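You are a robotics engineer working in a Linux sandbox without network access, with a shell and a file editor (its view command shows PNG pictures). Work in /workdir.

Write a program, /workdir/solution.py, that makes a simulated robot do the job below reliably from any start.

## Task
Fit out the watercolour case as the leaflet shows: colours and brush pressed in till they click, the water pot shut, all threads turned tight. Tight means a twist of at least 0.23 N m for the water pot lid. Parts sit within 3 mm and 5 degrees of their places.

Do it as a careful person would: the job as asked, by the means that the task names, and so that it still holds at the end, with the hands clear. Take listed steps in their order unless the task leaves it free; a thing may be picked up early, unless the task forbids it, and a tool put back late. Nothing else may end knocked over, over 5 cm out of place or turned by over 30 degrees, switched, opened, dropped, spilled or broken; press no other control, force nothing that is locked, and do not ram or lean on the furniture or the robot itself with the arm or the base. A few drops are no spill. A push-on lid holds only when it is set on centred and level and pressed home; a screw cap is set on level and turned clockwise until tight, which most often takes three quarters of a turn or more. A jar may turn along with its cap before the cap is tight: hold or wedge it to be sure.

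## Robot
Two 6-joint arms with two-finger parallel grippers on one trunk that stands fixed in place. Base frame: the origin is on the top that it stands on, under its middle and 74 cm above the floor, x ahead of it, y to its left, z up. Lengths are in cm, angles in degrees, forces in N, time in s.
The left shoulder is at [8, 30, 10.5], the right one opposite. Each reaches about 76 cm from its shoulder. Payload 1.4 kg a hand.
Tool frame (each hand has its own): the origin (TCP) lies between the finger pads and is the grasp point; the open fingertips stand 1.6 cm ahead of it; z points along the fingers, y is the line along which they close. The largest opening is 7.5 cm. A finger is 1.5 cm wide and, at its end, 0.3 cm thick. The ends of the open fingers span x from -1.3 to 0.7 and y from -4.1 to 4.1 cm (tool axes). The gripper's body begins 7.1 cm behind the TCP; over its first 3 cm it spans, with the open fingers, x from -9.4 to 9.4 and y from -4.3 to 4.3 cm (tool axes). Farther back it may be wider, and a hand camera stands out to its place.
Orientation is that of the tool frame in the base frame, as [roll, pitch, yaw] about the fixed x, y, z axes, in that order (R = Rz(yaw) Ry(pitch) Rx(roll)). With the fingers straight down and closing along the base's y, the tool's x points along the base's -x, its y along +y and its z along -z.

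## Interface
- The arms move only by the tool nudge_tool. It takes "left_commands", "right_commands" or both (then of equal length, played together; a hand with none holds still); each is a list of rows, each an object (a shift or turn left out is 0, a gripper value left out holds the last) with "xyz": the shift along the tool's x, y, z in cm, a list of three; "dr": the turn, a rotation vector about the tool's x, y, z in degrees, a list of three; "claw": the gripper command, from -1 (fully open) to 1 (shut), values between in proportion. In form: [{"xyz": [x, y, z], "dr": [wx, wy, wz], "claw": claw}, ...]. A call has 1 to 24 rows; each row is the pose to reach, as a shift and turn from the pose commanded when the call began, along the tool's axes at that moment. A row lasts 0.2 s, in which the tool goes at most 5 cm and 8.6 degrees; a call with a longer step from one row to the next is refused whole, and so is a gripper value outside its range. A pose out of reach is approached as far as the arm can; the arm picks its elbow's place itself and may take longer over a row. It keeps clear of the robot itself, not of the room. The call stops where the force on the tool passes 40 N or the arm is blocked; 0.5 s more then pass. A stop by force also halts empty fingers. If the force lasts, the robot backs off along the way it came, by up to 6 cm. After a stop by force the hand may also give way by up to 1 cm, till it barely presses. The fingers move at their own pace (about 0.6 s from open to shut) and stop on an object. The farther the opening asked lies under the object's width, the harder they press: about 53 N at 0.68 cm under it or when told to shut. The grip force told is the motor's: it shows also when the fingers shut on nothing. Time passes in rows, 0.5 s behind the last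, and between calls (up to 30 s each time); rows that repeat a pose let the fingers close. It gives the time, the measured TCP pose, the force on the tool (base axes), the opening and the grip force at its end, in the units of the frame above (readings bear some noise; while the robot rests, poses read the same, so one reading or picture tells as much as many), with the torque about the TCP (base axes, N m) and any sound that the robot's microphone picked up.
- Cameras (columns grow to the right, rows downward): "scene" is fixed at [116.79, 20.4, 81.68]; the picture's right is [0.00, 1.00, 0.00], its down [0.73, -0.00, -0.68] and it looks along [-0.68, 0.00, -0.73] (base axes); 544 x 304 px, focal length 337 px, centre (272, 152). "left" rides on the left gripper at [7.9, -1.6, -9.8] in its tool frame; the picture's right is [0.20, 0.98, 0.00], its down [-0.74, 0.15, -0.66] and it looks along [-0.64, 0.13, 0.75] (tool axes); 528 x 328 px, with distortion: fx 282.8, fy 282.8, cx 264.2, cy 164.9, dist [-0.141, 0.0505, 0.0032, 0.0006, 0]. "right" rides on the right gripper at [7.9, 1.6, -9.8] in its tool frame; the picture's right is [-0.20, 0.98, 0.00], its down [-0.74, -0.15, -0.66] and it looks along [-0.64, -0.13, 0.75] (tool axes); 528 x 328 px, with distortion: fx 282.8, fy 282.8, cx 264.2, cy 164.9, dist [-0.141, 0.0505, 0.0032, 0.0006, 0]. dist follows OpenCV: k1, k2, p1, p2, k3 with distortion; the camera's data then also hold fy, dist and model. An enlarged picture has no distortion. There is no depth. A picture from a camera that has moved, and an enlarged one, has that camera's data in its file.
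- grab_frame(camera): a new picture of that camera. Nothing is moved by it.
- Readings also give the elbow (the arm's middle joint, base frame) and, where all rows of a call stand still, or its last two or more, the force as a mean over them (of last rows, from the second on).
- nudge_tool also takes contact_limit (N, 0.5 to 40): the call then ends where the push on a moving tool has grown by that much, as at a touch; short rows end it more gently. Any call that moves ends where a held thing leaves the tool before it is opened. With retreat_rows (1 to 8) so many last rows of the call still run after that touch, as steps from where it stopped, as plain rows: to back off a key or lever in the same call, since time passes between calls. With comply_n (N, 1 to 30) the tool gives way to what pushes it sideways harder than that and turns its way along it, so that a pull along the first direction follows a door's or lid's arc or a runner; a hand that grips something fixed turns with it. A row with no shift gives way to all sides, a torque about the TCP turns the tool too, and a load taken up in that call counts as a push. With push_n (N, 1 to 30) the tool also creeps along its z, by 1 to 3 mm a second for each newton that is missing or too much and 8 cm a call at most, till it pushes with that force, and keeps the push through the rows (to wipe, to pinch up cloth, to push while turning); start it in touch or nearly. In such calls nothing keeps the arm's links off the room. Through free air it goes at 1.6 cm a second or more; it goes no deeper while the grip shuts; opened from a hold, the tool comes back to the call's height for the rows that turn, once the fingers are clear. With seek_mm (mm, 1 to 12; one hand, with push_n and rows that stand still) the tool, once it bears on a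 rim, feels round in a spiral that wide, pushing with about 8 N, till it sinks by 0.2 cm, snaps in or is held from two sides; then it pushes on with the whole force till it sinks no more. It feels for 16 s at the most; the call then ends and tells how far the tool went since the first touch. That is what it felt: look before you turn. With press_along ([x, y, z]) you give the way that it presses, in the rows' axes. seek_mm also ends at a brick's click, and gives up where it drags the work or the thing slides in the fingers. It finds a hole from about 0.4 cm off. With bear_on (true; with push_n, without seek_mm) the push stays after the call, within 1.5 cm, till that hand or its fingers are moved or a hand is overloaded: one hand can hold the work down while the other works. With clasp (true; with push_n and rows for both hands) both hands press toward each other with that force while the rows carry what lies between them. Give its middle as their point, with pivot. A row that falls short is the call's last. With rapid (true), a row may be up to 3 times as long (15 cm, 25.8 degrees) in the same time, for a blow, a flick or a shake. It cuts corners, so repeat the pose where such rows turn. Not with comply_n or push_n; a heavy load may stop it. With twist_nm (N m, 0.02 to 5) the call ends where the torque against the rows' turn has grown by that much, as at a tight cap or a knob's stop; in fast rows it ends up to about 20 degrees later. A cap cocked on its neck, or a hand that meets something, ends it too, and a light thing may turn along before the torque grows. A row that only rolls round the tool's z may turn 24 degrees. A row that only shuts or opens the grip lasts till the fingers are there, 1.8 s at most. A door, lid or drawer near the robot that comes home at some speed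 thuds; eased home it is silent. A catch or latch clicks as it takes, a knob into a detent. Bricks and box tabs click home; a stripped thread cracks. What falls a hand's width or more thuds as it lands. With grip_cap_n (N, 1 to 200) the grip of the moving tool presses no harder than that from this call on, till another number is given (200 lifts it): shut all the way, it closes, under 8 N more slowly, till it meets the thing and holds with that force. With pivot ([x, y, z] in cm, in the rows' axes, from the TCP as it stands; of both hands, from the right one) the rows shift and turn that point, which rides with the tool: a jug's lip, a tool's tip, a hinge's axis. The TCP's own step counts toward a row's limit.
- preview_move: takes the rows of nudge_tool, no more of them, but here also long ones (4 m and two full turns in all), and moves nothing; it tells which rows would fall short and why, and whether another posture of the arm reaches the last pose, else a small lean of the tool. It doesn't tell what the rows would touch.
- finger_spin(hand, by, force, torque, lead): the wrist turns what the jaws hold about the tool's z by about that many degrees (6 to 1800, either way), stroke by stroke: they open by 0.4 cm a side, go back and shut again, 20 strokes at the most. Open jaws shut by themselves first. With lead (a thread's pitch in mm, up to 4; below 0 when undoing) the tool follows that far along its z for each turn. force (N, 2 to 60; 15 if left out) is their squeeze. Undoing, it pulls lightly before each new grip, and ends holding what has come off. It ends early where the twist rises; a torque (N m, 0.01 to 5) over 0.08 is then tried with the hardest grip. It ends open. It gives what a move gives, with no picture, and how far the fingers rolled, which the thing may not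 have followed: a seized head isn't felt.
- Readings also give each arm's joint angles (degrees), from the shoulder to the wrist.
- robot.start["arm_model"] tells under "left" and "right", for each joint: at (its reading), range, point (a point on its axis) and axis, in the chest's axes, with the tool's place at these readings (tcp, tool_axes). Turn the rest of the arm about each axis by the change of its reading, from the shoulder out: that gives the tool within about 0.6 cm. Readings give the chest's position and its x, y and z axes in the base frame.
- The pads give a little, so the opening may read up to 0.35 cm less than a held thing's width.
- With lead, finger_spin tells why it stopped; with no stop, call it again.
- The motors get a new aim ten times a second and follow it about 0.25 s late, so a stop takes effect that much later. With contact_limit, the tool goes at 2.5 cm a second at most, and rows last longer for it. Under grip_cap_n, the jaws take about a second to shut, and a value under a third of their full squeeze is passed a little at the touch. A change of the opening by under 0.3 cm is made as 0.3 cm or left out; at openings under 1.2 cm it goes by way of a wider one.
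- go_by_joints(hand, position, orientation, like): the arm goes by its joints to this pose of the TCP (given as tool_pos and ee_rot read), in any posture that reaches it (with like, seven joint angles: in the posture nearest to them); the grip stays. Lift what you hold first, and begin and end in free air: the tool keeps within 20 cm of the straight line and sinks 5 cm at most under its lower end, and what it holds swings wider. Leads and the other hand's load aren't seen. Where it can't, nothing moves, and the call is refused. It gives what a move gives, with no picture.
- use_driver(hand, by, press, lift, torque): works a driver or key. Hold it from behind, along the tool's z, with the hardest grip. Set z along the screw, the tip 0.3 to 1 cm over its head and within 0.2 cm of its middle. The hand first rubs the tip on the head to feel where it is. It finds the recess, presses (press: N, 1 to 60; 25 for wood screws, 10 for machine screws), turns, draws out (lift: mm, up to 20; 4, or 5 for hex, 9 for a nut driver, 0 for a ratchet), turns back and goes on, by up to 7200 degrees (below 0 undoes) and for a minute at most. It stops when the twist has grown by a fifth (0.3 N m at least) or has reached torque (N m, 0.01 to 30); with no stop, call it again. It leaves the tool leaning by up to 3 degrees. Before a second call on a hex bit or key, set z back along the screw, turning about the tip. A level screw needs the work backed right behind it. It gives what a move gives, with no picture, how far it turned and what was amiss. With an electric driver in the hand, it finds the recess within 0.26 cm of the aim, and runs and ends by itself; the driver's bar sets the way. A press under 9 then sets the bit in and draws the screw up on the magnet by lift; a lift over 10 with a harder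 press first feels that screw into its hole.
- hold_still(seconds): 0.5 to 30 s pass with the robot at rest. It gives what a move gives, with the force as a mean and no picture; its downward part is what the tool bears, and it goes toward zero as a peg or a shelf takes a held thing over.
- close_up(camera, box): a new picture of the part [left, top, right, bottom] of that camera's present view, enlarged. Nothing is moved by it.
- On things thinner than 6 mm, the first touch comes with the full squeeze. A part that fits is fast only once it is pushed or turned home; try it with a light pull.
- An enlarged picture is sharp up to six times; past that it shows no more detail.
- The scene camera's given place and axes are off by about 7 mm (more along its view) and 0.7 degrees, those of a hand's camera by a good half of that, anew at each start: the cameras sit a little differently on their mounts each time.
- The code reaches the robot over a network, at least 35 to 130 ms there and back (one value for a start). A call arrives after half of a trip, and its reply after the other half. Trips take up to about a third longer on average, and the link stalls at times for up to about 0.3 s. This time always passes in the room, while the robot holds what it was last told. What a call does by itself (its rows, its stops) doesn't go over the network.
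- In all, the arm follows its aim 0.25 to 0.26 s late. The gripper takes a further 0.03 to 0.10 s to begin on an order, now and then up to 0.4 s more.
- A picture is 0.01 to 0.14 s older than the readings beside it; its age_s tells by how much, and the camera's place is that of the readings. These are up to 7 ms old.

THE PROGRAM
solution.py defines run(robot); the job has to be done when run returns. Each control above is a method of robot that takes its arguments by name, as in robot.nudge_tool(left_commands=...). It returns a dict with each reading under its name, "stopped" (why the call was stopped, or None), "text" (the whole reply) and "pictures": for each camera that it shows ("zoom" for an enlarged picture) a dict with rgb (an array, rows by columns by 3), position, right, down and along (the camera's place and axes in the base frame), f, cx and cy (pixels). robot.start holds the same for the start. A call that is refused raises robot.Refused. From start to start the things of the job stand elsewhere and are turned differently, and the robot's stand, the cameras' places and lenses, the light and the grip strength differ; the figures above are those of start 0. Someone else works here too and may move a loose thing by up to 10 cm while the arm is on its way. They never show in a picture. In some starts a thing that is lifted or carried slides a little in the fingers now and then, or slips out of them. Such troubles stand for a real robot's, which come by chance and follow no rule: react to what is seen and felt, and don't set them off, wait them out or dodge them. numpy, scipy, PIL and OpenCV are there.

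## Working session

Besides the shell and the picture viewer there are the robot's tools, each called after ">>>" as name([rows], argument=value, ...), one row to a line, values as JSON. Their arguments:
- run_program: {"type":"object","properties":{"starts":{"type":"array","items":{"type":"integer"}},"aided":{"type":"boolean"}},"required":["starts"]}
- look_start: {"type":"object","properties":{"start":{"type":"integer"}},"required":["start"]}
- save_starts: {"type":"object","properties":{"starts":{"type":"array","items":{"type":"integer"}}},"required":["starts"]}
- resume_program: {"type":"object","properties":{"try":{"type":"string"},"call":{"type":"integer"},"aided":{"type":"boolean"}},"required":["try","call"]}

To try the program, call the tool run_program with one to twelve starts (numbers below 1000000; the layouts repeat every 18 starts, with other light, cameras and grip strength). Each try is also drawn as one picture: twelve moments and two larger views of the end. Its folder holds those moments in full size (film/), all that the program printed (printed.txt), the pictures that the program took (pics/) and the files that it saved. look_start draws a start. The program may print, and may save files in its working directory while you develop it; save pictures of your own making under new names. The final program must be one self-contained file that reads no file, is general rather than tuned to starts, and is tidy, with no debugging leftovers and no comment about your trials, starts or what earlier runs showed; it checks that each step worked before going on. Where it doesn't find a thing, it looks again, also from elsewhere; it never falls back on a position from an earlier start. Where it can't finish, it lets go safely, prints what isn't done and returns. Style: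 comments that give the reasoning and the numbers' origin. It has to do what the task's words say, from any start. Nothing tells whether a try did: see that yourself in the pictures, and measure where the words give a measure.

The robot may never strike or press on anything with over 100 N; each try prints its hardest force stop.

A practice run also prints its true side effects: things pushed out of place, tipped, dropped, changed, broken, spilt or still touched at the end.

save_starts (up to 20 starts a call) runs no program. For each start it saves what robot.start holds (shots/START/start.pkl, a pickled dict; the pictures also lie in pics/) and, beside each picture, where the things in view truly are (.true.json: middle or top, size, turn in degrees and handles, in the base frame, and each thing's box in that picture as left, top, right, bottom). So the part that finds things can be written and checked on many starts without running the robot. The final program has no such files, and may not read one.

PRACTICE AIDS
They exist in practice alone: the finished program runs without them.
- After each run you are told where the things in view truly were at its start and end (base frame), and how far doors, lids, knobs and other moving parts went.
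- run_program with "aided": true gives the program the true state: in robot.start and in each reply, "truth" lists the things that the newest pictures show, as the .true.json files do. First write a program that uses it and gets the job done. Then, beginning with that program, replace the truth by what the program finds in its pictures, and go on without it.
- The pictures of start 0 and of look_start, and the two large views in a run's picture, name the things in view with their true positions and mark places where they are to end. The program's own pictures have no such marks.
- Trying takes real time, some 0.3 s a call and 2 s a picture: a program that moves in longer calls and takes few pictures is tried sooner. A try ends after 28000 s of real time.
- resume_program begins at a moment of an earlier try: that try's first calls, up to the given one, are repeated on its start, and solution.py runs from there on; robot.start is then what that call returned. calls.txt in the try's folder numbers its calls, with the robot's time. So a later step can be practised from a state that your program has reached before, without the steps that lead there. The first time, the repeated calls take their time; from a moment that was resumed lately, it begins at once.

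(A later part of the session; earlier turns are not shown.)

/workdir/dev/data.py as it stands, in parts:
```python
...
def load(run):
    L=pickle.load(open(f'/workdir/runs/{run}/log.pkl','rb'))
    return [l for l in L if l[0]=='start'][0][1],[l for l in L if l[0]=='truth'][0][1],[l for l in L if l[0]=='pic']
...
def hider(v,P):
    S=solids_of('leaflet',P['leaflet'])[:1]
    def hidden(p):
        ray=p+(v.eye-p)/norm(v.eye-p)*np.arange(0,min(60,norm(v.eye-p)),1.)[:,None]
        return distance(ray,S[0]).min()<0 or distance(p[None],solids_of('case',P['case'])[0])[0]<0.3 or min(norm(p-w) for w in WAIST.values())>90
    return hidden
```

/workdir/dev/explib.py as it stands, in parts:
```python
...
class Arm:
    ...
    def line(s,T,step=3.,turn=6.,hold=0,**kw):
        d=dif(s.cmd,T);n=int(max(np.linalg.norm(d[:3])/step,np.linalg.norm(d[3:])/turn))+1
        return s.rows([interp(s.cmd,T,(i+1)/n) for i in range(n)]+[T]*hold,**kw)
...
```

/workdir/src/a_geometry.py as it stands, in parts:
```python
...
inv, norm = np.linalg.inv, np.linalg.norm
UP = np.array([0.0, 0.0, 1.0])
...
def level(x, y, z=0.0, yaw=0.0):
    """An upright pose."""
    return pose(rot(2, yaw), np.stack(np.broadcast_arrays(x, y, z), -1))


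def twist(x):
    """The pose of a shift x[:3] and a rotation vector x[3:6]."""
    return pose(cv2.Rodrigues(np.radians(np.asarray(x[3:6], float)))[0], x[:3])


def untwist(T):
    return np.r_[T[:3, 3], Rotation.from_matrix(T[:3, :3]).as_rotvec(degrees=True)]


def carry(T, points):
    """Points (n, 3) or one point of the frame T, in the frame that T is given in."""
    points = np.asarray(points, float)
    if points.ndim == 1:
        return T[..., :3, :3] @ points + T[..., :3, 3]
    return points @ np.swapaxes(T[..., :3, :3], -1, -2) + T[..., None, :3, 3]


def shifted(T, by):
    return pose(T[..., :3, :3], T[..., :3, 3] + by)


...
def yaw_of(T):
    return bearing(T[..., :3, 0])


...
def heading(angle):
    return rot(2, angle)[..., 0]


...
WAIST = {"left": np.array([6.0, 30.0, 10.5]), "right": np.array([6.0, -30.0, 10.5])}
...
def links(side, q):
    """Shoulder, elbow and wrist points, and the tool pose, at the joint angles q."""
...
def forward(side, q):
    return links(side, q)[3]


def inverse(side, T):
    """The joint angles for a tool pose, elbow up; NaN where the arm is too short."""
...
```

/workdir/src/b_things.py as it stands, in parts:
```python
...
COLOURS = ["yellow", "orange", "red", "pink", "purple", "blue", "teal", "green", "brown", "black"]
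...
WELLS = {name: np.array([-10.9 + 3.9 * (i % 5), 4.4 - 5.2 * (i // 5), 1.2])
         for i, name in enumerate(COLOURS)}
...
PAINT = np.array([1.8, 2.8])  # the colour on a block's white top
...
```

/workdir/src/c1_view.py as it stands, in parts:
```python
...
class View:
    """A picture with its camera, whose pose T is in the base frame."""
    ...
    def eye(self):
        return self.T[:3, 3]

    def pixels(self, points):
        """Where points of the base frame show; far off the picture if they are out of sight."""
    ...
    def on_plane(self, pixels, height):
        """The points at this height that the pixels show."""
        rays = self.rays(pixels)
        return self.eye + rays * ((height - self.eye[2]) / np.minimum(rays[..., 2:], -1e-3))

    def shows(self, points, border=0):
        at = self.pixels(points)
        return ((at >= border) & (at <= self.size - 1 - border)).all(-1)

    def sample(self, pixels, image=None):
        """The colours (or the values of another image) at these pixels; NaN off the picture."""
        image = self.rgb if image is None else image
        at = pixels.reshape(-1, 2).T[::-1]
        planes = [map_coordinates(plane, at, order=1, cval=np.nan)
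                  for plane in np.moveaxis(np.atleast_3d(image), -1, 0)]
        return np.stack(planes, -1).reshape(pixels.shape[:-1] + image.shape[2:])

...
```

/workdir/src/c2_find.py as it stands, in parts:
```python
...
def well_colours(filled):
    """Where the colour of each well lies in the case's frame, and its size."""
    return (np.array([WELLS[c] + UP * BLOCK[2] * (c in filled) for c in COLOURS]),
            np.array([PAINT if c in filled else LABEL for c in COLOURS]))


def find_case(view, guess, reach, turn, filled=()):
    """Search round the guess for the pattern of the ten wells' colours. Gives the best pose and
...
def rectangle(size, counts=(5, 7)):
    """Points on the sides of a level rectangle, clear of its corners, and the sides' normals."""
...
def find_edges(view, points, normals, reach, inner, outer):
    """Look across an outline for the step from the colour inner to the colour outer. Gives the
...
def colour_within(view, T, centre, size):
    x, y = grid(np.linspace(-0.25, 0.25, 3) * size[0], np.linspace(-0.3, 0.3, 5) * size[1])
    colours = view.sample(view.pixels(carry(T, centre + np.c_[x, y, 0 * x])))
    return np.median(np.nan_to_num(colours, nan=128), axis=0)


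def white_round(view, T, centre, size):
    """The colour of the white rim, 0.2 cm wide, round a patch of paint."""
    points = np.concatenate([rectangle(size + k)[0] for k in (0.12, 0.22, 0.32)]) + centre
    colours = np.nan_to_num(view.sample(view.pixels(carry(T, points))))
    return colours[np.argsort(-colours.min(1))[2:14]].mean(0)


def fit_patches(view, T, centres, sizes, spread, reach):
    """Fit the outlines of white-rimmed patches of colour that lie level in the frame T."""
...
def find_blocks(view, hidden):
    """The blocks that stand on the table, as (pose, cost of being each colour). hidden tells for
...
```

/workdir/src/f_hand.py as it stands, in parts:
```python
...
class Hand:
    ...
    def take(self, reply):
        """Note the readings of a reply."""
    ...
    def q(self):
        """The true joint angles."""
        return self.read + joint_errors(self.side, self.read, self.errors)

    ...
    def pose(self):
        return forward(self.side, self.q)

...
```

View /workdir/tmp/a.png

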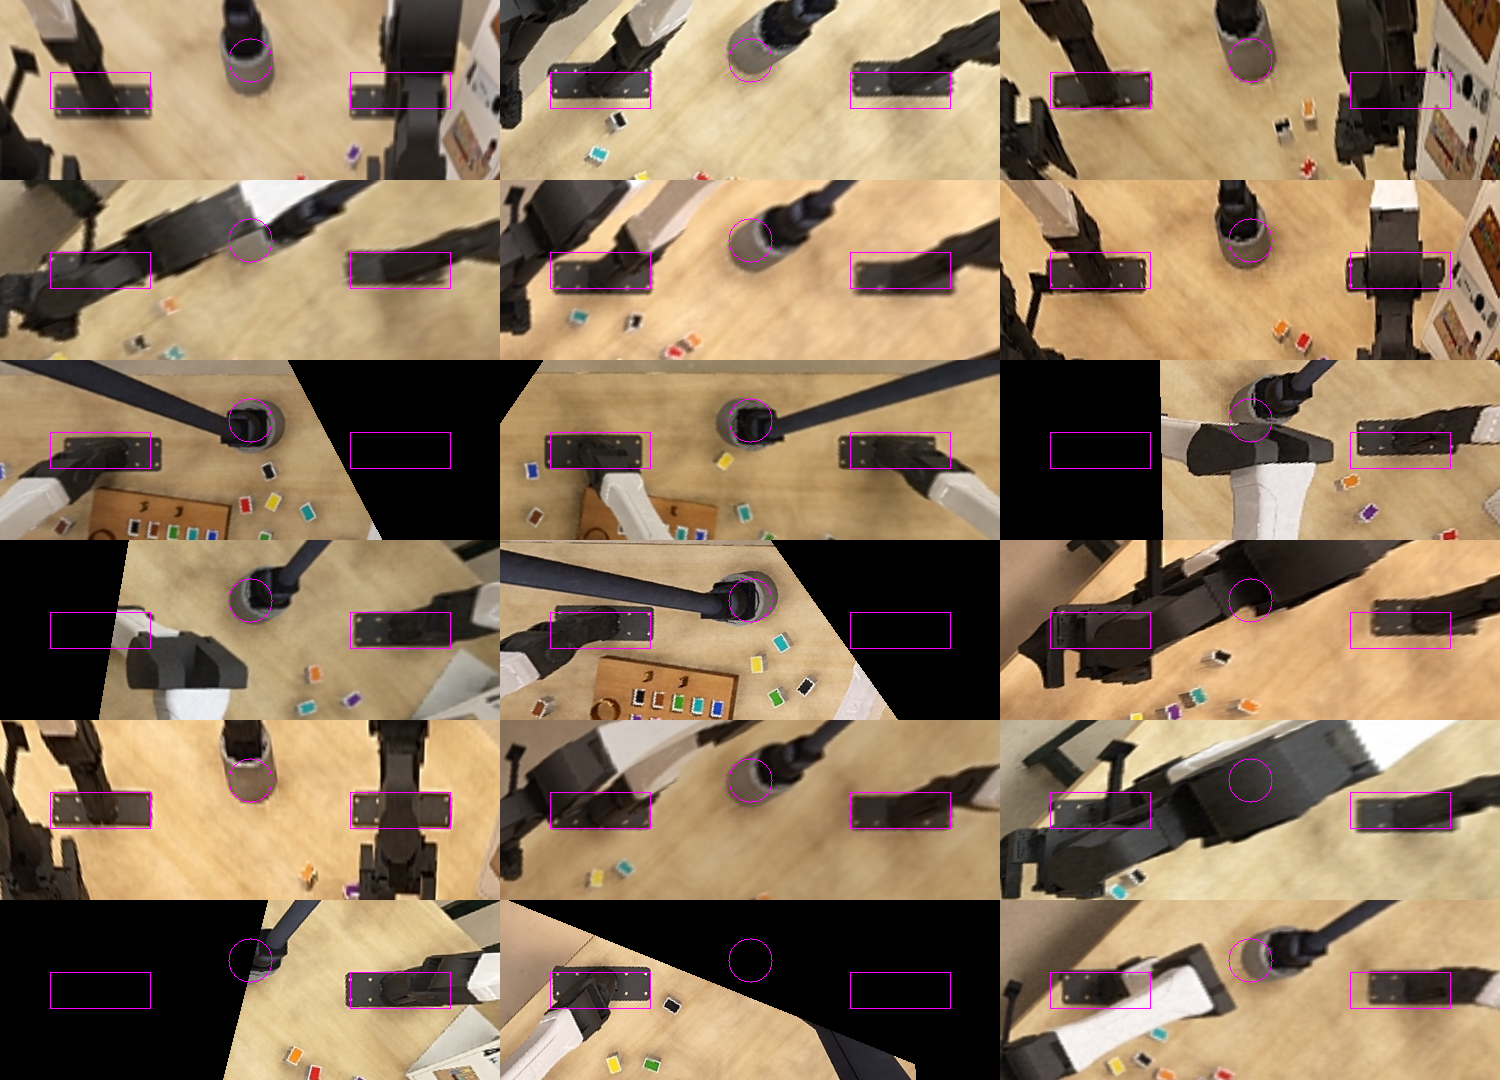

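```bash
cd /workdir; cat > tmp/t9.py <<'E'
from dev.data import *
out={}
for run in RUNS:
    st,P,pics=load(run);t0=time.time();res=[];line=[]
    for l in pics:
        v=View(l[2]);h=l[1]
        if l[4]=='tile':
            if v.shows(carry(P['case'],WELLS['red'])):
                t1=time.time();T,sc=find_case(v,level(*v.on_plane(v.centre,1)[:2]),40,180);f=fit_patches(v,T,*well_colours(()),(1,1,.01,.01,.01,4),4)
                print('  scene %.1f %.2f %.1fs'%(sc,f.share,time.time()-t1),untwist(inv(P['case'])@f.T)[[0,1,5]])
            continue
        M=inv(forward(h,l[5]))@v.T;o=dict(h=h,read=l[5],lead=l[6],M=M,v=v,blocks=[],case=None,tag=l[4])
        if v.shows(carry(P['case'],well_colours(())[0]),10).sum()>=6:
            T,sc=find_case(v,P['case'],5,10)
            f=fit_patches(v,T,*well_colours(()),(1.5,1.5,1.5,5,5,5),9)
            line.append('%s %.1f/%.2f/%.2f/%.2f'%(l[4],sc,f.share,f.error,f.blur if f.share else 0))
            if f.share>.5: o['case']=(inv(v.T)@f.T,f.covariance)
        for T,c in find_blocks(v,hider(v,P)):
            k=min([k for k in P if k[0]=='b' and k!='brush'],key=lambda k:norm(P[k][:2,3]-T[:2,3]))
            if norm(v.eye-T[:3,3])<32: o['blocks'].append((k,v.pixels(carry(T,UP*1.6)),T))
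        res.append(o)
    print(run,' '.join(line),'%.1fs'%(time.time()-t0));out[run]=(st,P,res)
    print(np.std([untwist(inv(res[0]['M'])@o['M']) for o in res],axis=0),res[0]['M'][:3,3])
for r in out.values():
    for o in r[2]: o['v']=dict(rgb=o['v'].rgb.astype(np.uint8),right=o['v'].T[:3,0],down=o['v'].T[:3,1],along=o['v'].T[:3,2],position=o['v'].eye,f=o['v'].f[0],cx=o['v'].centre[0]+.5,cy=o['v'].centre[1]+.5,dist=o['v'].dist)
pickle.dump(out,open('tmp/obs.pkl','wb'))
R=pickle.load(open('tmp/cols.pkl','rb'))
for k in range(10):
    a=R[R[:,0]==k];n=a[:,1:4]/a[:,4:7]*255
    print(COLOURS[k],len(a),n.min(0).round(),np.median(n,0).round(),n.max(0).round())
E
./py tmp/t9.py
```

```text
  scene 6.6 0.54 0.1s [ 0.42 -0.24  0.16]
011_start36 case 6.5/0.63/0.07/-0.02 case 7.8/0.72/0.05/-0.07 case 7.3/0.78/0.06/-0.04 case 7.1/0.76/0.06/-0.02 case 7.2/0.75/0.09/-0.06 case 8.0/0.95/0.05/0.02 case 7.4/0.62/0.06/0.01 1.9s
[0.09 0.04 0.07 0.06 0.12 0.13] [ 7.74 -1.64 -9.78]
  scene 5.2 0.59 0.1s [ 2.49 -1.88  0.94]
011_start37 case 6.5/0.69/0.07/-0.04 case 6.9/0.75/0.08/-0.09 case 6.8/0.68/0.08/-0.03 case 6.6/0.76/0.06/-0.00 case 6.8/0.62/0.07/-0.02 case 7.1/0.88/0.04/0.06 case 6.8/0.67/0.07/0.06 b6 6.7/0.63/0.09/-0.15 brush 6.5/0.69/0.06/0.01 brush 6.5/0.57/0.07/-0.00 b0 6.9/0.42/0.05/-0.08 b4 2.9/0.20/0.07/-0.04 b7 7.5/0.70/0.07/-0.14 b2 6.8/0.59/0.08/-0.19 b1 2.1/0.12/0.28/-0.00 2.5s
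[0.06 0.07 0.06 0.06 0.1  0.06] [ 7.79  1.57 -9.65]
  scene 4.0 0.19 0.1s [ 2.79 -2.85 -0.51]
011_start43 case 7.7/0.85/0.08/-0.11 case 7.3/0.73/0.07/-0.22 case 6.7/0.74/0.05/-0.13 case 7.3/0.83/0.07/-0.13 case 7.2/0.77/0.09/-0.24 case 6.0/0.69/0.08/-0.10 case 7.1/0.80/0.07/-0.21 b7 6.3/0.41/0.06/-0.17 b6 6.8/0.54/0.09/-0.29 1.8s
[0.07 0.06 0.05 0.06 0.07 0.07] [ 7.93  1.7  -9.67]
  scene 7.8 0.95 0.1s [-0.49 -1.11  0.4 ]
011_start45 case 7.3/0.67/0.06/-0.02 case 7.1/0.83/0.05/0.06 case 7.4/0.71/0.06/-0.03 case 8.1/0.72/0.06/-0.00 case 6.4/0.65/0.08/0.00 case 7.3/0.62/0.06/0.07 case 8.2/0.75/0.06/-0.07 b1 3.2/0.22/0.63/-0.03 b6 3.6/0.25/0.07/-0.08 b9 5.1/0.35/0.08/-0.13 b4 5.1/0.36/0.06/-0.10 b2 5.2/0.36/0.06/-0.03 b0 6.6/0.38/0.06/-0.07 b7 6.9/0.53/0.05/-0.03 2.1s
[0.06 0.04 0.04 0.07 0.06 0.13] [ 7.85 -1.58 -9.84]
yellow 17 [243. 217.  14.] [255. 243.  67.] [258. 257. 120.]
orange 20 [234. 126.  16.] [249. 163.  41.] [256. 188.  86.]
red 18 [208.  36.  28.] [229.  45.  35.] [254.  70.  62.]
pink 11 [229. 141. 180.] [252. 171. 209.] [255. 199. 225.]
purple 30 [100.  44. 144.] [122.  57. 173.] [158.  80. 208.]
blue 22 [ 32.  69. 187.] [ 46.  89. 213.] [ 86. 123. 230.]
teal 20 [ 26. 151. 158.] [ 39. 190. 193.] [ 70. 220. 234.]
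green 22 [ 67. 148.  40.] [ 74. 163.  46.] [105. 206.  71.]
brown 27 [130.  66.  28.] [157.  91.  43.] [204. 123.  74.]
black 15 [31. 28. 28.] [46. 40. 38.] [60. 55. 53.]
```

```bash
cd /workdir; cat > tmp/t10.py <<'E'
from dev.data import *
out=pickle.load(open('tmp/obs.pkl','rb'))
def levers(h,q):
    S,E,W,T=links(h,q);rad=heading(q[...,0]);com=carry(T,[-4.4,0,-11])
    r=lambda p:(p*rad).sum(-1)
    tz=T[...,:3,2];side=np.cross(UP,rad)
    return np.stack([(r(com)+.7*r(W)+1.2*r(E)-2.9*r(S))/100,(r(com)+.7*r(W)-1.7*r(E))/50,(r(com)-r(W))/12,((com-W)*side).sum(-1)/6],-1)
def run(useblocks,SP,show=True):
  tot=[]
  for run,(st,P,res) in out.items():
    h=res[0]['h'];H=Hand.__new__(Hand);H.side=h;H.take(st);M0=inv(H.read_pose)@View(st['pictures'][h]).T
    V=[View(o['v']) for o in res];G=np.array([v.T for v in V]);Q=inverse(h,G@inv(M0));lead=np.sign([o['lead'] for o in res]);lv=levers(h,Q)
    bad=np.isnan(Q).any(1);Q[bad]=np.array([o['read'] for o in res])[bad];lv=levers(h,Q)
    def cams(x):
        x=x*SP;q=Q+x[:6]+lead*x[10:16]+x[22:28]*(Q-[0,30,90,50,0,0])/50;q[:,1:5]+=lv*x[6:10]
        return forward(h,q)@M0@twist(x[16:22])
    def rs(x,ub=True):
        C=cams(x);case=P['case']@level(x[28]*(.04 if useblocks else 5),x[29]*(.04 if useblocks else 5),0,x[30]*(.4 if useblocks else 5));rc=[];rb=[]
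        for o,v,c in zip(res,V,C):
            if o['case'] is not None:
                d=untwist(inv(c@o['case'][0])@case);rc.append(d)
            v.T=c
            for k,px,_ in o['blocks']: rb.append((v.on_plane(px,1.6)-P[k][:3,3])[:2])
        return np.array(rc),np.array(rb)
    def f(x):
        rc,rb=rs(x);return np.r_[x,(rc/[.1,.1,.1,.25,.25,.25]).ravel(),rb.ravel()/.12*useblocks]
    r=least_squares(f,np.zeros(31),loss='soft_l1');rc,rb=rs(r.x);x=r.x*SP
    tot.append(np.r_[np.sqrt((rc**2).mean(0)),np.median(norm(rb,axis=1)),norm(rb,axis=1).max()])
    if show: print(run,'off',x[:6],'sag',x[6:10],'play',x[10:16],'\n     mount',x[16:22],'scale',x[22:28],'case',x[28:]*5,'\n     ',tot[-1])
  print('mean',np.mean(tot,0))
base=lambda sag=1.,play=.3,sc=0:np.r_[[3]*6,[sag]*4,[play]*6,[.35]*3,[.5]*3,[sc]*6,1,1,1]+1e-9
run(True,base())
run(True,base(0,0),False);run(True,base(1,0),False);run(True,base(0,.3),False);run(True,base(1,.3,.5),False)
run(False,base(),False);run(False,base(0,0),False)
E
./py tmp/t10.py
```

```text
011_start36 off [-0.1  -0.13  0.17  0.08  0.11  1.9 ] sag [ 0.33 -0.13  0.45 -0.17] play [-0.14 -0.07  0.   -0.12 -0.16 -0.24] 
     mount [ 0.29  0.13 -0.09 -0.03  0.04 -0.04] scale [ 0. -0.  0.  0. -0. -0.] case [ 5.36  0.2  -3.47] 
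      [0.04 0.02 0.04 0.14 0.12 0.07 0.05 0.11]
011_start37 off [-0.63 -2.59  2.75 -2.79 -1.59  0.22] sag [ 0.98 -0.28 -0.07 -0.22] play [ 0.02 -0.08 -0.06 -0.12 -0.19 -0.1 ] 
     mount [ 0.03 -0.21  0.   -0.8  -0.02 -0.04] scale [-0.  0.  0.  0. -0. -0.] case [3.06 0.87 6.22] 
      [0.12 0.13 0.18 0.18 0.42 0.21 0.36 1.11]
011_start43 off [-0.61  0.04  1.21 -1.06 -0.34 -1.22] sag [ 0.36  0.26  0.2  -1.13] play [-0.11 -0.04  0.08 -0.03  0.05 -0.15] 
     mount [ 0.17  0.48 -0.65 -0.23  0.27  0.08] scale [-0. -0. -0. -0.  0. -0.] case [  1.15 -17.49  -9.8 ] 
      [0.08 0.11 0.17 0.6  0.23 0.25 0.24 1.15]
011_start45 off [ 0.32 -0.87  2.11 -0.69  0.98 -0.77] sag [ 0.58 -1.69  0.79  0.1 ] play [-0.14 -0.03 -0.02 -0.11 -0.13 -0.12] 
     mount [ 0.11  0.1   0.11 -0.42  0.08 -0.03] scale [ 0.  0. -0. -0. -0.  0.] case [1.04 0.07 4.75] 
      [0.04 0.04 0.08 0.15 0.12 0.14 0.06 0.19]
mean [0.07 0.08 0.12 0.27 0.22 0.17 0.18 0.64]
mean [0.11 0.08 0.18 0.33 0.28 0.26 0.23 0.63]
mean [0.09 0.07 0.12 0.32 0.26 0.27 0.22 0.74]
mean [0.08 0.09 0.17 0.31 0.22 0.17 0.17 0.57]
mean [0.05 0.09 0.09 0.24 0.19 0.22 0.12 0.7 ]
mean [0.04 0.03 0.04 0.17 0.15 0.14 0.51 1.11]
mean [0.09 0.07 0.07 0.25 0.27 0.27 0.52 1.07]
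```

```bash
cd /workdir; cat >> tmp/t10.py <<'E'
E
python3 - <<'E'
s=open('/workdir/tmp/t10.py').read()
s=s[:s.index('run(True,base())')]+'run(True,base())\n'
s=s.replace("  print('mean'","""    if '37' in run or '43' in run:
        i=j=0
        for o,q in zip(res,Q):
            n=len(o['blocks']);print(o['tag'],q.round(),rc[i] if o['case'] is not None else '',[(b[0],*e.round(2).tolist()) for b,e in zip(o['blocks'],rb[j:j+n])][:3]);j+=n;i+=o['case'] is not None
  print('mean'""")
open('/workdir/tmp/t11.py','w').write(s)
E
./py tmp/t11.py | sed -n '4,64p'
```

```text
011_start37 off [-0.63 -2.59  2.75 -2.79 -1.59  0.22] sag [ 0.98 -0.28 -0.07 -0.22] play [ 0.02 -0.08 -0.06 -0.12 -0.19 -0.1 ] 
     mount [ 0.03 -0.21  0.   -0.8  -0.02 -0.04] scale [-0.  0.  0.  0. -0. -0.] case [3.06 0.87 6.22] 
      [0.12 0.13 0.18 0.18 0.42 0.21 0.36 1.11]
case [ 5. 11. 92. 64.  7. 29.] [ 0.04  0.03 -0.07  0.06 -0.31 -0.1 ] []
case [ -5. -41. 144.  31.  -4.  87.] [-0.15  0.    0.36 -0.36  0.08  0.34] [('b6', 0.27, 0.36)]
case [ -10.  -22.  126.   50.  -12. -112.] [-0.2  -0.08  0.12 -0.07  0.29  0.13] []
case [-14. -10. 121.  42. -14.  64.] [ 0.04  0.14  0.16 -0.03  0.15  0.32] []
case [  -4.   24.   81.   79.  -15. -104.] [-0.03 -0.13 -0.18  0.12 -0.37 -0.12] []
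case [-19.  26.  76.  81. -20.  80.] [-0.02 -0.06 -0.23  0.28 -0.16  0.32] []
case [ 16.  -5. 126.  33.  15. -63.] [-0.07  0.1   0.13 -0.22 -0.21 -0.18] [('b4', 0.01, 0.08)]
b3 [-45.  27.  78.  47. -11.  70.]  [('b3', 0.07, 0.17)]
b8 [-39.  34.  73.  74.   0.  67.]  [('b8', 0.19, 0.43), ('b3', 0.45, 0.3)]
lid [-25.  52.  30.  65.  -1.  88.]  [('b5', 0.33, 0.08)]
lid [-33.  40.  76.  24. -17.  72.]  [('b5', 0.08, -0.06)]
b5 [-30.  38.  75.  37.  -3.  84.]  [('b5', 0.23, 0.39), ('b3', 0.0, 0.08)]
pot [-12.  46.  53.  51.  -2.  85.]  [('b5', 0.16, -0.43)]
pot [-13.  61.  16.  73. -11.  41.]  [('b5', -0.69, 0.87)]
b6 [-12. -21. 119.  83.   0.  45.] [ 0.19 -0.36  0.29 -0.08 -0.05 -0.21] [('b6', 0.15, 0.42)]
brush [ -0.   8.  97.  48. -12.  68.] [ 0.05  0.08 -0.04  0.08 -0.1  -0.07] []
brush [  7.  10. 108.  33.   6. 101.] [ 0.15  0.09 -0.1   0.04 -0.19  0.07] []
b9 [-15.  -7. 131.  74.  -7.  20.]  [('b9', -0.07, 0.3), ('b0', 0.0, 0.24), ('b6', -0.09, 0.29)]
b0 [ 14.   1. 115.  64.   0.  20.]  [('b7', 0.09, -0.1), ('b0', 0.06, -0.13), ('b6', -0.02, -0.16)]
b4 [19. 43. 52. 85. -0. 69.]  [('b4', 0.44, -0.21)]
b7 [26.  8. 93. 79.  0. 70.] [-0.09 -0.08  0.06  0.06 -0.84 -0.24] [('b7', 0.22, -0.29), ('b0', 0.21, -0.26), ('b4', 0.27, -0.12)]
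b2 [37.  5. 97. 78. -0. 69.] [-0.18 -0.    0.09  0.27 -0.95 -0.19] [('b7', 0.33, -0.47), ('b2', 0.23, -0.39), ('b1', 0.33, -0.32)]
b1 [42. 18. 92. 71.  0. 67.]  [('b1', 0.43, -0.5)]
011_start43 off [-0.61  0.04  1.21 -1.06 -0.34 -1.22] sag [ 0.36  0.26  0.2  -1.13] play [-0.11 -0.04  0.08 -0.03  0.05 -0.15] 
     mount [ 0.17  0.48 -0.65 -0.23  0.27  0.08] scale [-0. -0. -0. -0.  0. -0.] case [  1.15 -17.49  -9.8 ] 
      [0.08 0.11 0.17 0.6  0.23 0.25 0.24 1.15]
case [ 33.  -1. 112.  69.   0.  22.] [-0.05  0.04  0.24  0.12  0.03  0.03] [('b4', -0.22, -0.33)]
case [ 58. -50. 131.  73.  18.  93.] [ 0.03 -0.03  0.11  0.48 -0.05  0.56] []
case [  3. -36. 144.  52. -22.  47.] [-0.08  0.26  0.2   0.47 -0.29  0.05] []
case [ 68.  -4. 122.  70.  18. -66.] [ 0.03  0.04 -0.01  0.02 -0.42 -0.14] [('b4', -0.03, 0.19)]
case [  24.   -7.  110.   83.  -14. -112.] [-0.18  0.02  0.11  0.68 -0.02  0.05] []
case [ 54.  17.  99.  81.  10. -30.] [ 0.05  0.01  0.02  0.18 -0.08 -0.32] [('b0', -0.23, 0.14)]
case [ 25. -54. 133.  72.  -5.  81.] [-0.03  0.14  0.29  1.24 -0.09  0.24] []
b5 [-85. -26. 122.  85.   0.  64.]  [('b5', -1.11, -0.3)]
b8 [-57. -16. 125.  71.  -0.  61.]  [('b8', -0.62, -0.24)]
lid [-40.  21.  86.  73.   0.  68.]  [('b8', -0.58, -0.37)]
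lid [-36.  28.  77.  75.  -0.  22.]  []
b3 [-20.  -0. 102.  79.   0.  24.]  [('b8', -0.68, -0.28), ('b3', -0.7, -0.22)]
pot [-20.  17.  89.  74.   0.  22.]  []
pot [-13.  17.  88.  74.   0. -21.]  []
brush [ 23.  26.  78.  77.  -1. -22.]  [('b4', -0.05, -0.82)]
brush [16. 26. 77. 77.  0. 22.]  []
b4 [46. 40. 63. 78. -1. 45.]  [('b2', 0.04, 0.0), ('b4', -0.06, -0.04)]
b2 [ 46.  16.  94.  44. -12.  68.]  [('b2', -0.07, -0.01), ('b1', 0.11, 0.01), ('b4', -0.23, -0.07)]
b1 [ 51.  28.  77.  47. -12.  70.]  [('b2', 0.01, -0.03), ('b1', 0.19, -0.03), ('b4', -0.15, -0.04)]
b7 [55. 31. 77. 72. -0. 67.]  [('b1', -0.04, -0.04), ('b7', -0.19, 0.08), ('b4', -0.24, -0.01)]
b6 [64. 15. 84. 81.  0. 71.] [ 0.08 -0.01  0.19  0.64 -0.39 -0.08] [('b9', 0.27, 0.27), ('b6', 0.0, 0.09)]
b9 [ 59.  18.  91.  44. -12.  69.]  [('b2', -0.15, 0.02), ('b1', 0.1, 0.02), ('b7', -0.24, 0.11)]
b0 [ 60. -24. 143.  37. -20.  53.]  [('b0', -0.21, 0.31), ('b7', 0.15, 0.26), ('b6', 0.04, 0.18)]
011_start45 off [ 0.32 -0.87  2.11 -0.69  0.98 -0.77] sag [ 0.58 -1.69  0.79  0.1 ] play [-0.14 -0.03 -0.02 -0.11 -0.13 -0.12] 
     mount [ 0.11  0.1   0.11 -0.42  0.08 -0.03] scale [ 0.  0. -0. -0. -0.  0.] case [1.04 0.07 4.75] 
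      [0.04 0.04 0.08 0.15 0.12 0.14 0.06 0.19]
mean [0.07 0.08 0.12 0.27 0.22 0.17 0.18 0.64]
```

```bash
cd /workdir; python3 - <<'E'
s=open('/workdir/tmp/t10.py').read()
s=s[:s.index('base=lambda')]
s=s.replace("return forward(h,q)@M0@twist(x[16:22])","""S,E,W,T=links(h,q);T=shifted(T,(E-S)/26.4*x[37]+(W-E)/25*x[38])
        B=pose(p=WAIST[h])@twist(x[31:37])@pose(p=-WAIST[h])
        return B@T@M0@twist(x[16:22])""").replace("np.zeros(31)","np.zeros(39)").replace("x[28:]*5","x[28:31],'base',x[31:]")
s+='''
base=lambda sag=1.,play=.3,sc=0,bt=0,br=0,ln=0:np.r_[[3]*6,[sag]*4,[play]*6,[.35]*3,[.5]*3,[sc]*6,1,1,1,[bt]*3,br,br,0,ln,ln]+1e-9
run(True,base(bt=.5,br=.7,ln=.2,sc=.3))
for k in (dict(bt=.5),dict(br=.7),dict(bt=.5,br=.7),dict(bt=.5,br=.7,ln=.2),dict(bt=.5,br=.7,sc=.3),dict(bt=.5,br=.7,sag=0),dict(bt=.5,br=.7,play=0)): print(k);run(True,base(**k),False)
run(False,base(bt=.4,br=.5),False)
'''
open('/workdir/tmp/t11.py','w').write(s)
E
./py tmp/t11.py
```

```text
011_start36 off [-0.    0.05  0.21  0.08  0.13  1.98] sag [ 0.21 -0.03  0.39  0.02] play [-0.14 -0.06  0.   -0.12 -0.16 -0.13] 
     mount [ 0.28  0.14 -0.09 -0.03  0.06 -0.02] scale [ 0.    0.03 -0.05 -0.04 -0.   -0.09] case [ 0.07 -0.13 -0.61] base [ 0.01 -0.13  0.01  0.09 -0.21  0.    0.   -0.01] 
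      [0.02 0.02 0.02 0.11 0.11 0.05 0.04 0.07]
011_start37 off [-0.33  0.23 -0.84 -2.06 -1.56  0.49] sag [ 0.64  0.94 -0.11 -0.04] play [-0.15 -0.07 -0.05 -0.1  -0.15 -0.02] 
     mount [ 0.05 -0.37  0.3  -0.74  0.   -0.01] scale [-0.08 -0.1   0.04 -0.04  0.01 -0.07] case [-0.08 -0.68  1.2 ] base [-1.01 -0.12 -0.06 -0.26 -1.07  0.   -0.05  0.04] 
      [0.05 0.05 0.03 0.12 0.1  0.08 0.06 1.7 ]
011_start43 off [-0.01  0.72  0.41  0.49 -0.93 -1.29] sag [ 0.63 -0.02  0.27  0.49] play [-0.13 -0.07 -0.01 -0.11 -0.08 -0.12] 
     mount [ 0.11  0.14 -0.18 -0.34  0.23  0.07] scale [-0.12  0.16  0.12 -0.39 -0.05 -0.02] case [-0.2   0.15 -0.73] base [ 0.37 -0.15  0.02  0.03 -1.58  0.   -0.01  0.05] 
      [0.04 0.05 0.06 0.21 0.09 0.05 0.05 0.14]
011_start45 off [ 0.44  0.26  0.18 -0.32  1.26 -0.78] sag [ 0.52 -0.26  0.47  0.37] play [-0.14 -0.03 -0.02 -0.09 -0.14 -0.04] 
     mount [ 0.1   0.09  0.15 -0.43  0.09 -0.02] scale [-0.1   0.07  0.09 -0.06 -0.04 -0.08] case [0.02 0.36 1.01] base [-0.2   0.04 -0.06  0.17 -0.81 -0.   -0.02  0.03] 
      [0.03 0.05 0.05 0.11 0.09 0.06 0.04 0.12]
mean [0.03 0.04 0.04 0.14 0.1  0.06 0.05 0.51]
{'bt': 0.5}
mean [0.04 0.05 0.08 0.31 0.18 0.13 0.07 0.63]
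{'br': 0.7}
mean [0.05 0.07 0.08 0.24 0.21 0.1  0.1  0.49]
{'bt': 0.5, 'br': 0.7}
mean [0.03 0.04 0.05 0.16 0.12 0.06 0.05 0.54]
{'bt': 0.5, 'br': 0.7, 'ln': 0.2}
mean [0.04 0.04 0.05 0.16 0.12 0.07 0.05 0.54]
{'bt': 0.5, 'br': 0.7, 'sc': 0.3}
mean [0.03 0.04 0.04 0.14 0.1  0.06 0.05 0.52]
{'bt': 0.5, 'br': 0.7, 'sag': 0}
mean [0.04 0.05 0.05 0.19 0.15 0.08 0.06 0.54]
{'bt': 0.5, 'br': 0.7, 'play': 0}
mean [0.07 0.05 0.05 0.21 0.18 0.21 0.09 0.62]
mean [0.02 0.03 0.03 0.13 0.08 0.09 0.46 0.93]
```

```bash
cd /workdir; python3 - <<'E'
s=open('/workdir/tmp/t11.py').read()
s=s[:s.index('run(True,base(bt')]
s=s.replace("    tot.append(","    CAM[run,useblocks]=cams(r.x)\n    tot.append(")
s+='''
CAM={}
run(True,base(bt=.5,br=.7),False);run(False,base(bt=.4,br=.6),False)
pickle.dump(CAM,open('tmp/cams.pkl','wb'))
'''
open('/workdir/tmp/t12.py','w').write(s)
E
./py tmp/t12.py
cat > tmp/t13.py <<'E'
from dev.data import *
out=pickle.load(open('tmp/obs.pkl','rb'));CAM=pickle.load(open('tmp/cams.pkl','rb'))
def size_of(v,T,edges):
    pass
for run,(st,P,res) in out.items():
    rows=[]
    for o,c,c2 in zip(res,CAM[run,True],CAM[run,False]):
        v=View(o['v']);v.T=c
        for k,px,T in o['blocks']:
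            T=level(*v.on_plane(px,1.6)[:2],0,yaw_of(P[k]))
            f=fit_patches(v,T,[UP*1.6],[PAINT],(1,1,1,.3,.3,10),3)
            if f.share<.8: continue
            pts,n=rectangle(PAINT);pts=pts+UP*1.6
            f0=fit_patches(v,T,[UP*1.6],[PAINT],(1,1,0,0,0,10),3)
            e,ac,g=find_edges(v,carry(f0.T,pts),n@f0.T[:3,:3].T,2,colour_within(v,f0.T,UP*1.6,PAINT),white_round(v,f0.T,UP*1.6,PAINT))
            L=carry(inv(f0.T),v.on_plane(e,1.6));d=(L*n).sum(1)
            a=np.median(d[10:17])+np.median(d[17:]);b=np.median(d[:5])+np.median(d[5:10])
            rows.append((norm(v.eye-T[:3,3]),a,b,f.T[2,3],f.covariance[2,2]**.5,(c2@inv(c)@T)[2,3],f.blur))
    r=np.array(rows);near=r[r[:,0]<21];far=r[r[:,0]>=21]
    for x in (near,far): print(run,len(x),np.array2string(x.mean(0),precision=3),np.array2string(x.std(0),precision=3))
E
./py tmp/t13.py
```

```text
mean [0.03 0.04 0.05 0.16 0.12 0.06 0.05 0.54]
mean [0.02 0.03 0.03 0.13 0.08 0.09 0.46 0.92]
011_start36 4 [19.005  1.856  2.863  0.35   0.152  0.098  0.024] [1.009 0.004 0.017 0.049 0.02  0.03  0.012]
011_start36 18 [25.824  1.829  2.828  0.219  0.27   0.075  0.014] [1.919 0.018 0.018 0.112 0.049 0.031 0.012]
011_start37 10 [19.151  1.868  2.87   0.415  0.155  0.009  0.031] [1.055 0.01  0.013 0.057 0.017 0.046 0.007]
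011_start37 16 [26.672  1.822  2.825  0.193  0.284  0.02   0.009] [2.59  0.045 0.043 0.286 0.045 0.034 0.032]
011_start43 3 [18.477  1.836  2.845  0.246  0.148 -0.027  0.014] [0.115 0.012 0.004 0.053 0.006 0.179 0.013]
011_start43 26 [26.662  1.799  2.802  0.027  0.278 -0.002 -0.006] [3.085 0.022 0.022 0.13  0.046 0.144 0.015]
011_start45 6 [18.943  1.855  2.854  0.329  0.156  0.145  0.03 ] [0.779 0.002 0.007 0.027 0.016 0.033 0.002]
011_start45 18 [26.794  1.84   2.843  0.288  0.242  0.106  0.021] [3.025 0.026 0.016 0.135 0.041 0.034 0.015]
```

```bash
cd /workdir; python3 - <<'E'
s=open('/workdir/tmp/t12.py').read()
s=s[:s.index('CAM={}')]
s=s.replace("    tot.append(","""    M=M0@twist(x[16:22]);es=[]
    for v in V:
        v.T=M;Pt=np.array([[.79,-3.815,1.37],[.79,3.815,1.37]]);uv=tips(v,v.pixels(Pt))
        if uv is not None: es.append(uv)
    uv=np.median(es,0);v=V[0];rr=least_squares(lambda y:(v.pixels(Pt+y)-uv).ravel(),np.zeros(3))
    print(run,len(es),np.median(np.abs(es-uv),0).ravel(),'tip off',rr.x,'sd mount',np.sqrt(np.diag(inv(r.jac.T@r.jac)))[16:19]*.35)
    tot.append(""")
s+='''
def tips(v,guess):
    out=[]
    for u in guess:
        X,Y=np.meshgrid(np.arange(-22,22,.25),np.arange(-22,30,.25))
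        g=v.sample(np.stack([X+u[0],Y+u[1]],-1)).max(2)
        t,_=cv2.threshold(g.astype(np.uint8),0,1,cv2.THRESH_OTSU)
        n,lab,st,_=cv2.connectedComponentsWithStats((g<t).astype(np.uint8))
        k=np.bincount(lab[-1],minlength=n)[1:].argmax()+1
        m=lab==k;top=Y[m].min()
        if top<-20 or (m&(Y<top+6)).sum()/16>50: return None
        sel=m&(Y<top+1.5);out.append(u+[X[sel].mean(),top])
    return np.array(out)
CAM={}
run(True,base(bt=.5,br=.7),False);run(False,base(bt=.4,br=.6),False)
'''
open('/workdir/tmp/t14.py','w').write(s)
E
./py tmp/t14.py
```

```text
011_start36 17 [0.06 0.   0.05 0.  ] tip off [-0.04  0.02 -0.2 ] sd mount [0.12 0.12 0.14]
011_start37 16 [0.04 0.12 0.04 0.  ] tip off [-0.04 -0.02 -0.18] sd mount [0.11 0.1  0.11]
011_start43 22 [0.08 0.25 0.04 0.25] tip off [ 0.08  0.06 -0.1 ] sd mount [0.12 0.11 0.14]
011_start45 12 [0.05 0.   0.05 0.  ] tip off [ 0.06  0.   -0.14] sd mount [0.11 0.11 0.13]
mean [0.03 0.04 0.05 0.16 0.12 0.06 0.05 0.54]
011_start36 19 [0.07 0.   0.04 0.  ] tip off [-0.04 -0.   -0.2 ] sd mount [0.12 0.13 0.14]
011_start37 14 [0.1  0.   0.04 0.  ] tip off [-0.02 -0.01 -0.2 ] sd mount [0.11 0.11 0.13]
011_start43 20 [0.1  0.25 0.04 0.  ] tip off [0.12 0.08 0.01] sd mount [0.13 0.14 0.17]
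011_start45 11 [0.04 0.25 0.06 0.  ] tip off [ 0.07 -0.   -0.21] sd mount [0.12 0.13 0.15]
mean [0.02 0.03 0.03 0.13 0.08 0.09 0.46 0.92]
```

```bash
cd /workdir; cat > tmp/t15.py <<'E'
from dev.data import *
L=[l for l in pickle.load(open('runs/009_start0/log.pkl','rb')) if l[0]=='move' and l[1]=='left']
A=[];B=[]
for l in L[6:]:
    r=l[3];H=Hand.__new__(Hand);H.side='left';H.take(r);q=H.read;dq=inverse('left',l[2])-q
    T=forward('left',q);J=np.array([np.r_[(U[:3,3]-T[:3,3])/100,np.radians(Rotation.from_matrix(U[:3,:3]@T[:3,:3].T).as_rotvec(degrees=True))]/np.radians(.01) for U in forward('left',q+.01*np.eye(6))])
    A.append(np.radians(dq));B.append(-J@np.r_[r['left_wrist_force'],r['left_moment']])
A=np.array(A);B=np.array(B)
for j in range(6):
    k,b=np.polyfit(A[:,j],B[:,j],1);print(j,'K %.1f b %.2f res %.3f'%(k,b,np.std(B[:,j]-k*A[:,j]-b)),np.degrees([A[:,j].min(),A[:,j].max()]))
st,P,pics=load('011_start36');print({k:v for k,v in pics[0][2].items() if k!='rgb'},{k:v for k,v in st['pictures']['scene'].items() if k!='rgb'})
E
./py tmp/t15.py; cat runs/009_start0/printed.txt | sed -n 4,18p | cut -c1-200
```

```text
0 K 23.9 b -0.00 res 0.221 [-0.63  0.32]
1 K 73.1 b 0.20 res 1.315 [-2.16  6.91]
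2 K 85.4 b -0.18 res 0.564 [-1.07  4.56]
3 K -1.2 b -0.13 res 0.755 [-9.65  1.79]
4 K 8.5 b 0.02 res 0.114 [-0.89  0.19]
5 K -1.5 b -0.05 res 0.069 [-2.22  2.21]
{'position': array([145.99,  30.4 , 100.78]), 'right': array([-0.09,  1.  ,  0.  ]), 'down': array([ 0.68,  0.06, -0.73]), 'along': array([-0.72, -0.06, -0.69]), 'f': 1123.5, 'cx': 273.3, 'cy': 153.3, 'age_s': 0.072} {'position': array([145.99,  30.4 , 100.78]), 'right': array([-0.09,  1.  ,  0.  ]), 'down': array([ 0.68,  0.06, -0.73]), 'along': array([-0.72, -0.06, -0.69]), 'f': 417.6, 'cx': 272.0, 'cy': 152.0, 'age_s': 0.069}
0 [-0.09 -0.34  1.16 -0.91 -0.49 -1.2 ] [ 0.3   1.1   0.87 -1.22 -0.71 -0.9 ] [-0.8, -0.9, 2.0] [0.0, 0.1, -0.07] []
-1 [-0.03 -0.34  0.37 -1.01 -0.69 -1.21] [ 0.26  1.36  0.94 -1.34 -0.75 -0.94] [0.4, -1.1, 1.7] [-0.03, 0.07, -0.07] []
-2 [ 0.   -0.35 -0.61 -1.01 -0.79 -1.21] [ 0.27  1.49  0.79 -1.22 -0.72 -0.93] [0.1, 0.4, 1.8] [0.0, 0.1, -0.05] []
-3 [ 0.04 -0.36 -0.71 -1.01 -0.89 -1.21] [ 0.28  2.04  1.96 -2.84 -0.69 -0.92] [3.2, -1.7, 8.6] [0.08, 0.11, -0.07] []
-4 [ 0.04 -0.36 -0.76 -1.11 -0.99 -1.11] [ 0.25  2.81  2.86 -4.39 -0.75 -0.86] [5.4, -1.8, 16.1] [0.15, 0.12, -0.1] []
-5 [ 0.03 -0.34 -0.78 -1.21 -1.29 -1.11] [ 0.22  3.91  3.32 -5.63 -0.76 -0.88] [3.8, -1.2, 18.1] [0.12, 0.18, -0.09] []
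-6 [ 0.03 -0.34 -0.83 -1.31 -1.49 -1.12] [ 0.21  4.92  3.86 -6.95 -0.79 -0.89] [4.3, -1.2, 22.1] [0.11, 0.24, -0.08] []
-7 [-0.03 -0.34 -0.93 -1.32 -1.59 -1.12] [ 0.25  5.96  4.19 -8.24 -0.76 -0.86] [2.2, -0.4, 24.8] [0.19, 0.24, -0.06] []
-8 [-0.11 -0.31 -1.08 -1.31 -1.49 -1.12] [ 0.23  6.91  4.56 -9.65 -0.79 -0.87] [2.3, -0.5, 28.4] [0.17, 0.29, -0.03] []
-6 [ 0.04 -0.36 -0.84 -1.52 -1.89 -1.12] [ 0.2   5.34  3.17 -6.25 -0.86 -0.9 ] [-0.9, 0.1, 20.5] [0.1, 0.14, -0.1] []
-4 [ 0.01 -0.34 -0.76 -1.52 -1.89 -1.12] [ 0.19  3.94  1.08 -2.75 -0.86 -0.92] [-3.5, 1.6, 12.2] [0.06, 0.0, -0.04] []
-2 [-0.02 -0.32 -0.64 -1.41 -1.49 -1.12] [ 0.17  2.39 -0.71  0.17 -0.89 -0.93] [-7.2, 2.2, 1.9] [0.01, -0.07, -0.08] []
0 [ 0.   -0.32  0.25 -1.11 -0.69 -1.01] [ 0.17  0.87 -0.8   0.92 -0.84 -0.83] [-6.7, 1.9, -1.7] [-0.09, -0.07, -0.07] []
2 [-0.15 -0.28  1.78 -0.9   0.01 -1.  ] [ 0.18  0.33 -1.07  1.01 -0.86 -0.82] [-6.8, 1.0, -2.2] [-0.05, -0.06, -0.07] []
0 1.3:-0.11 1.3:-0.01 1.6:-0.01 2:0.01 -1.3:-0.03 -1.3:0.0 -1.6:-0.02 -2:-0.01
```

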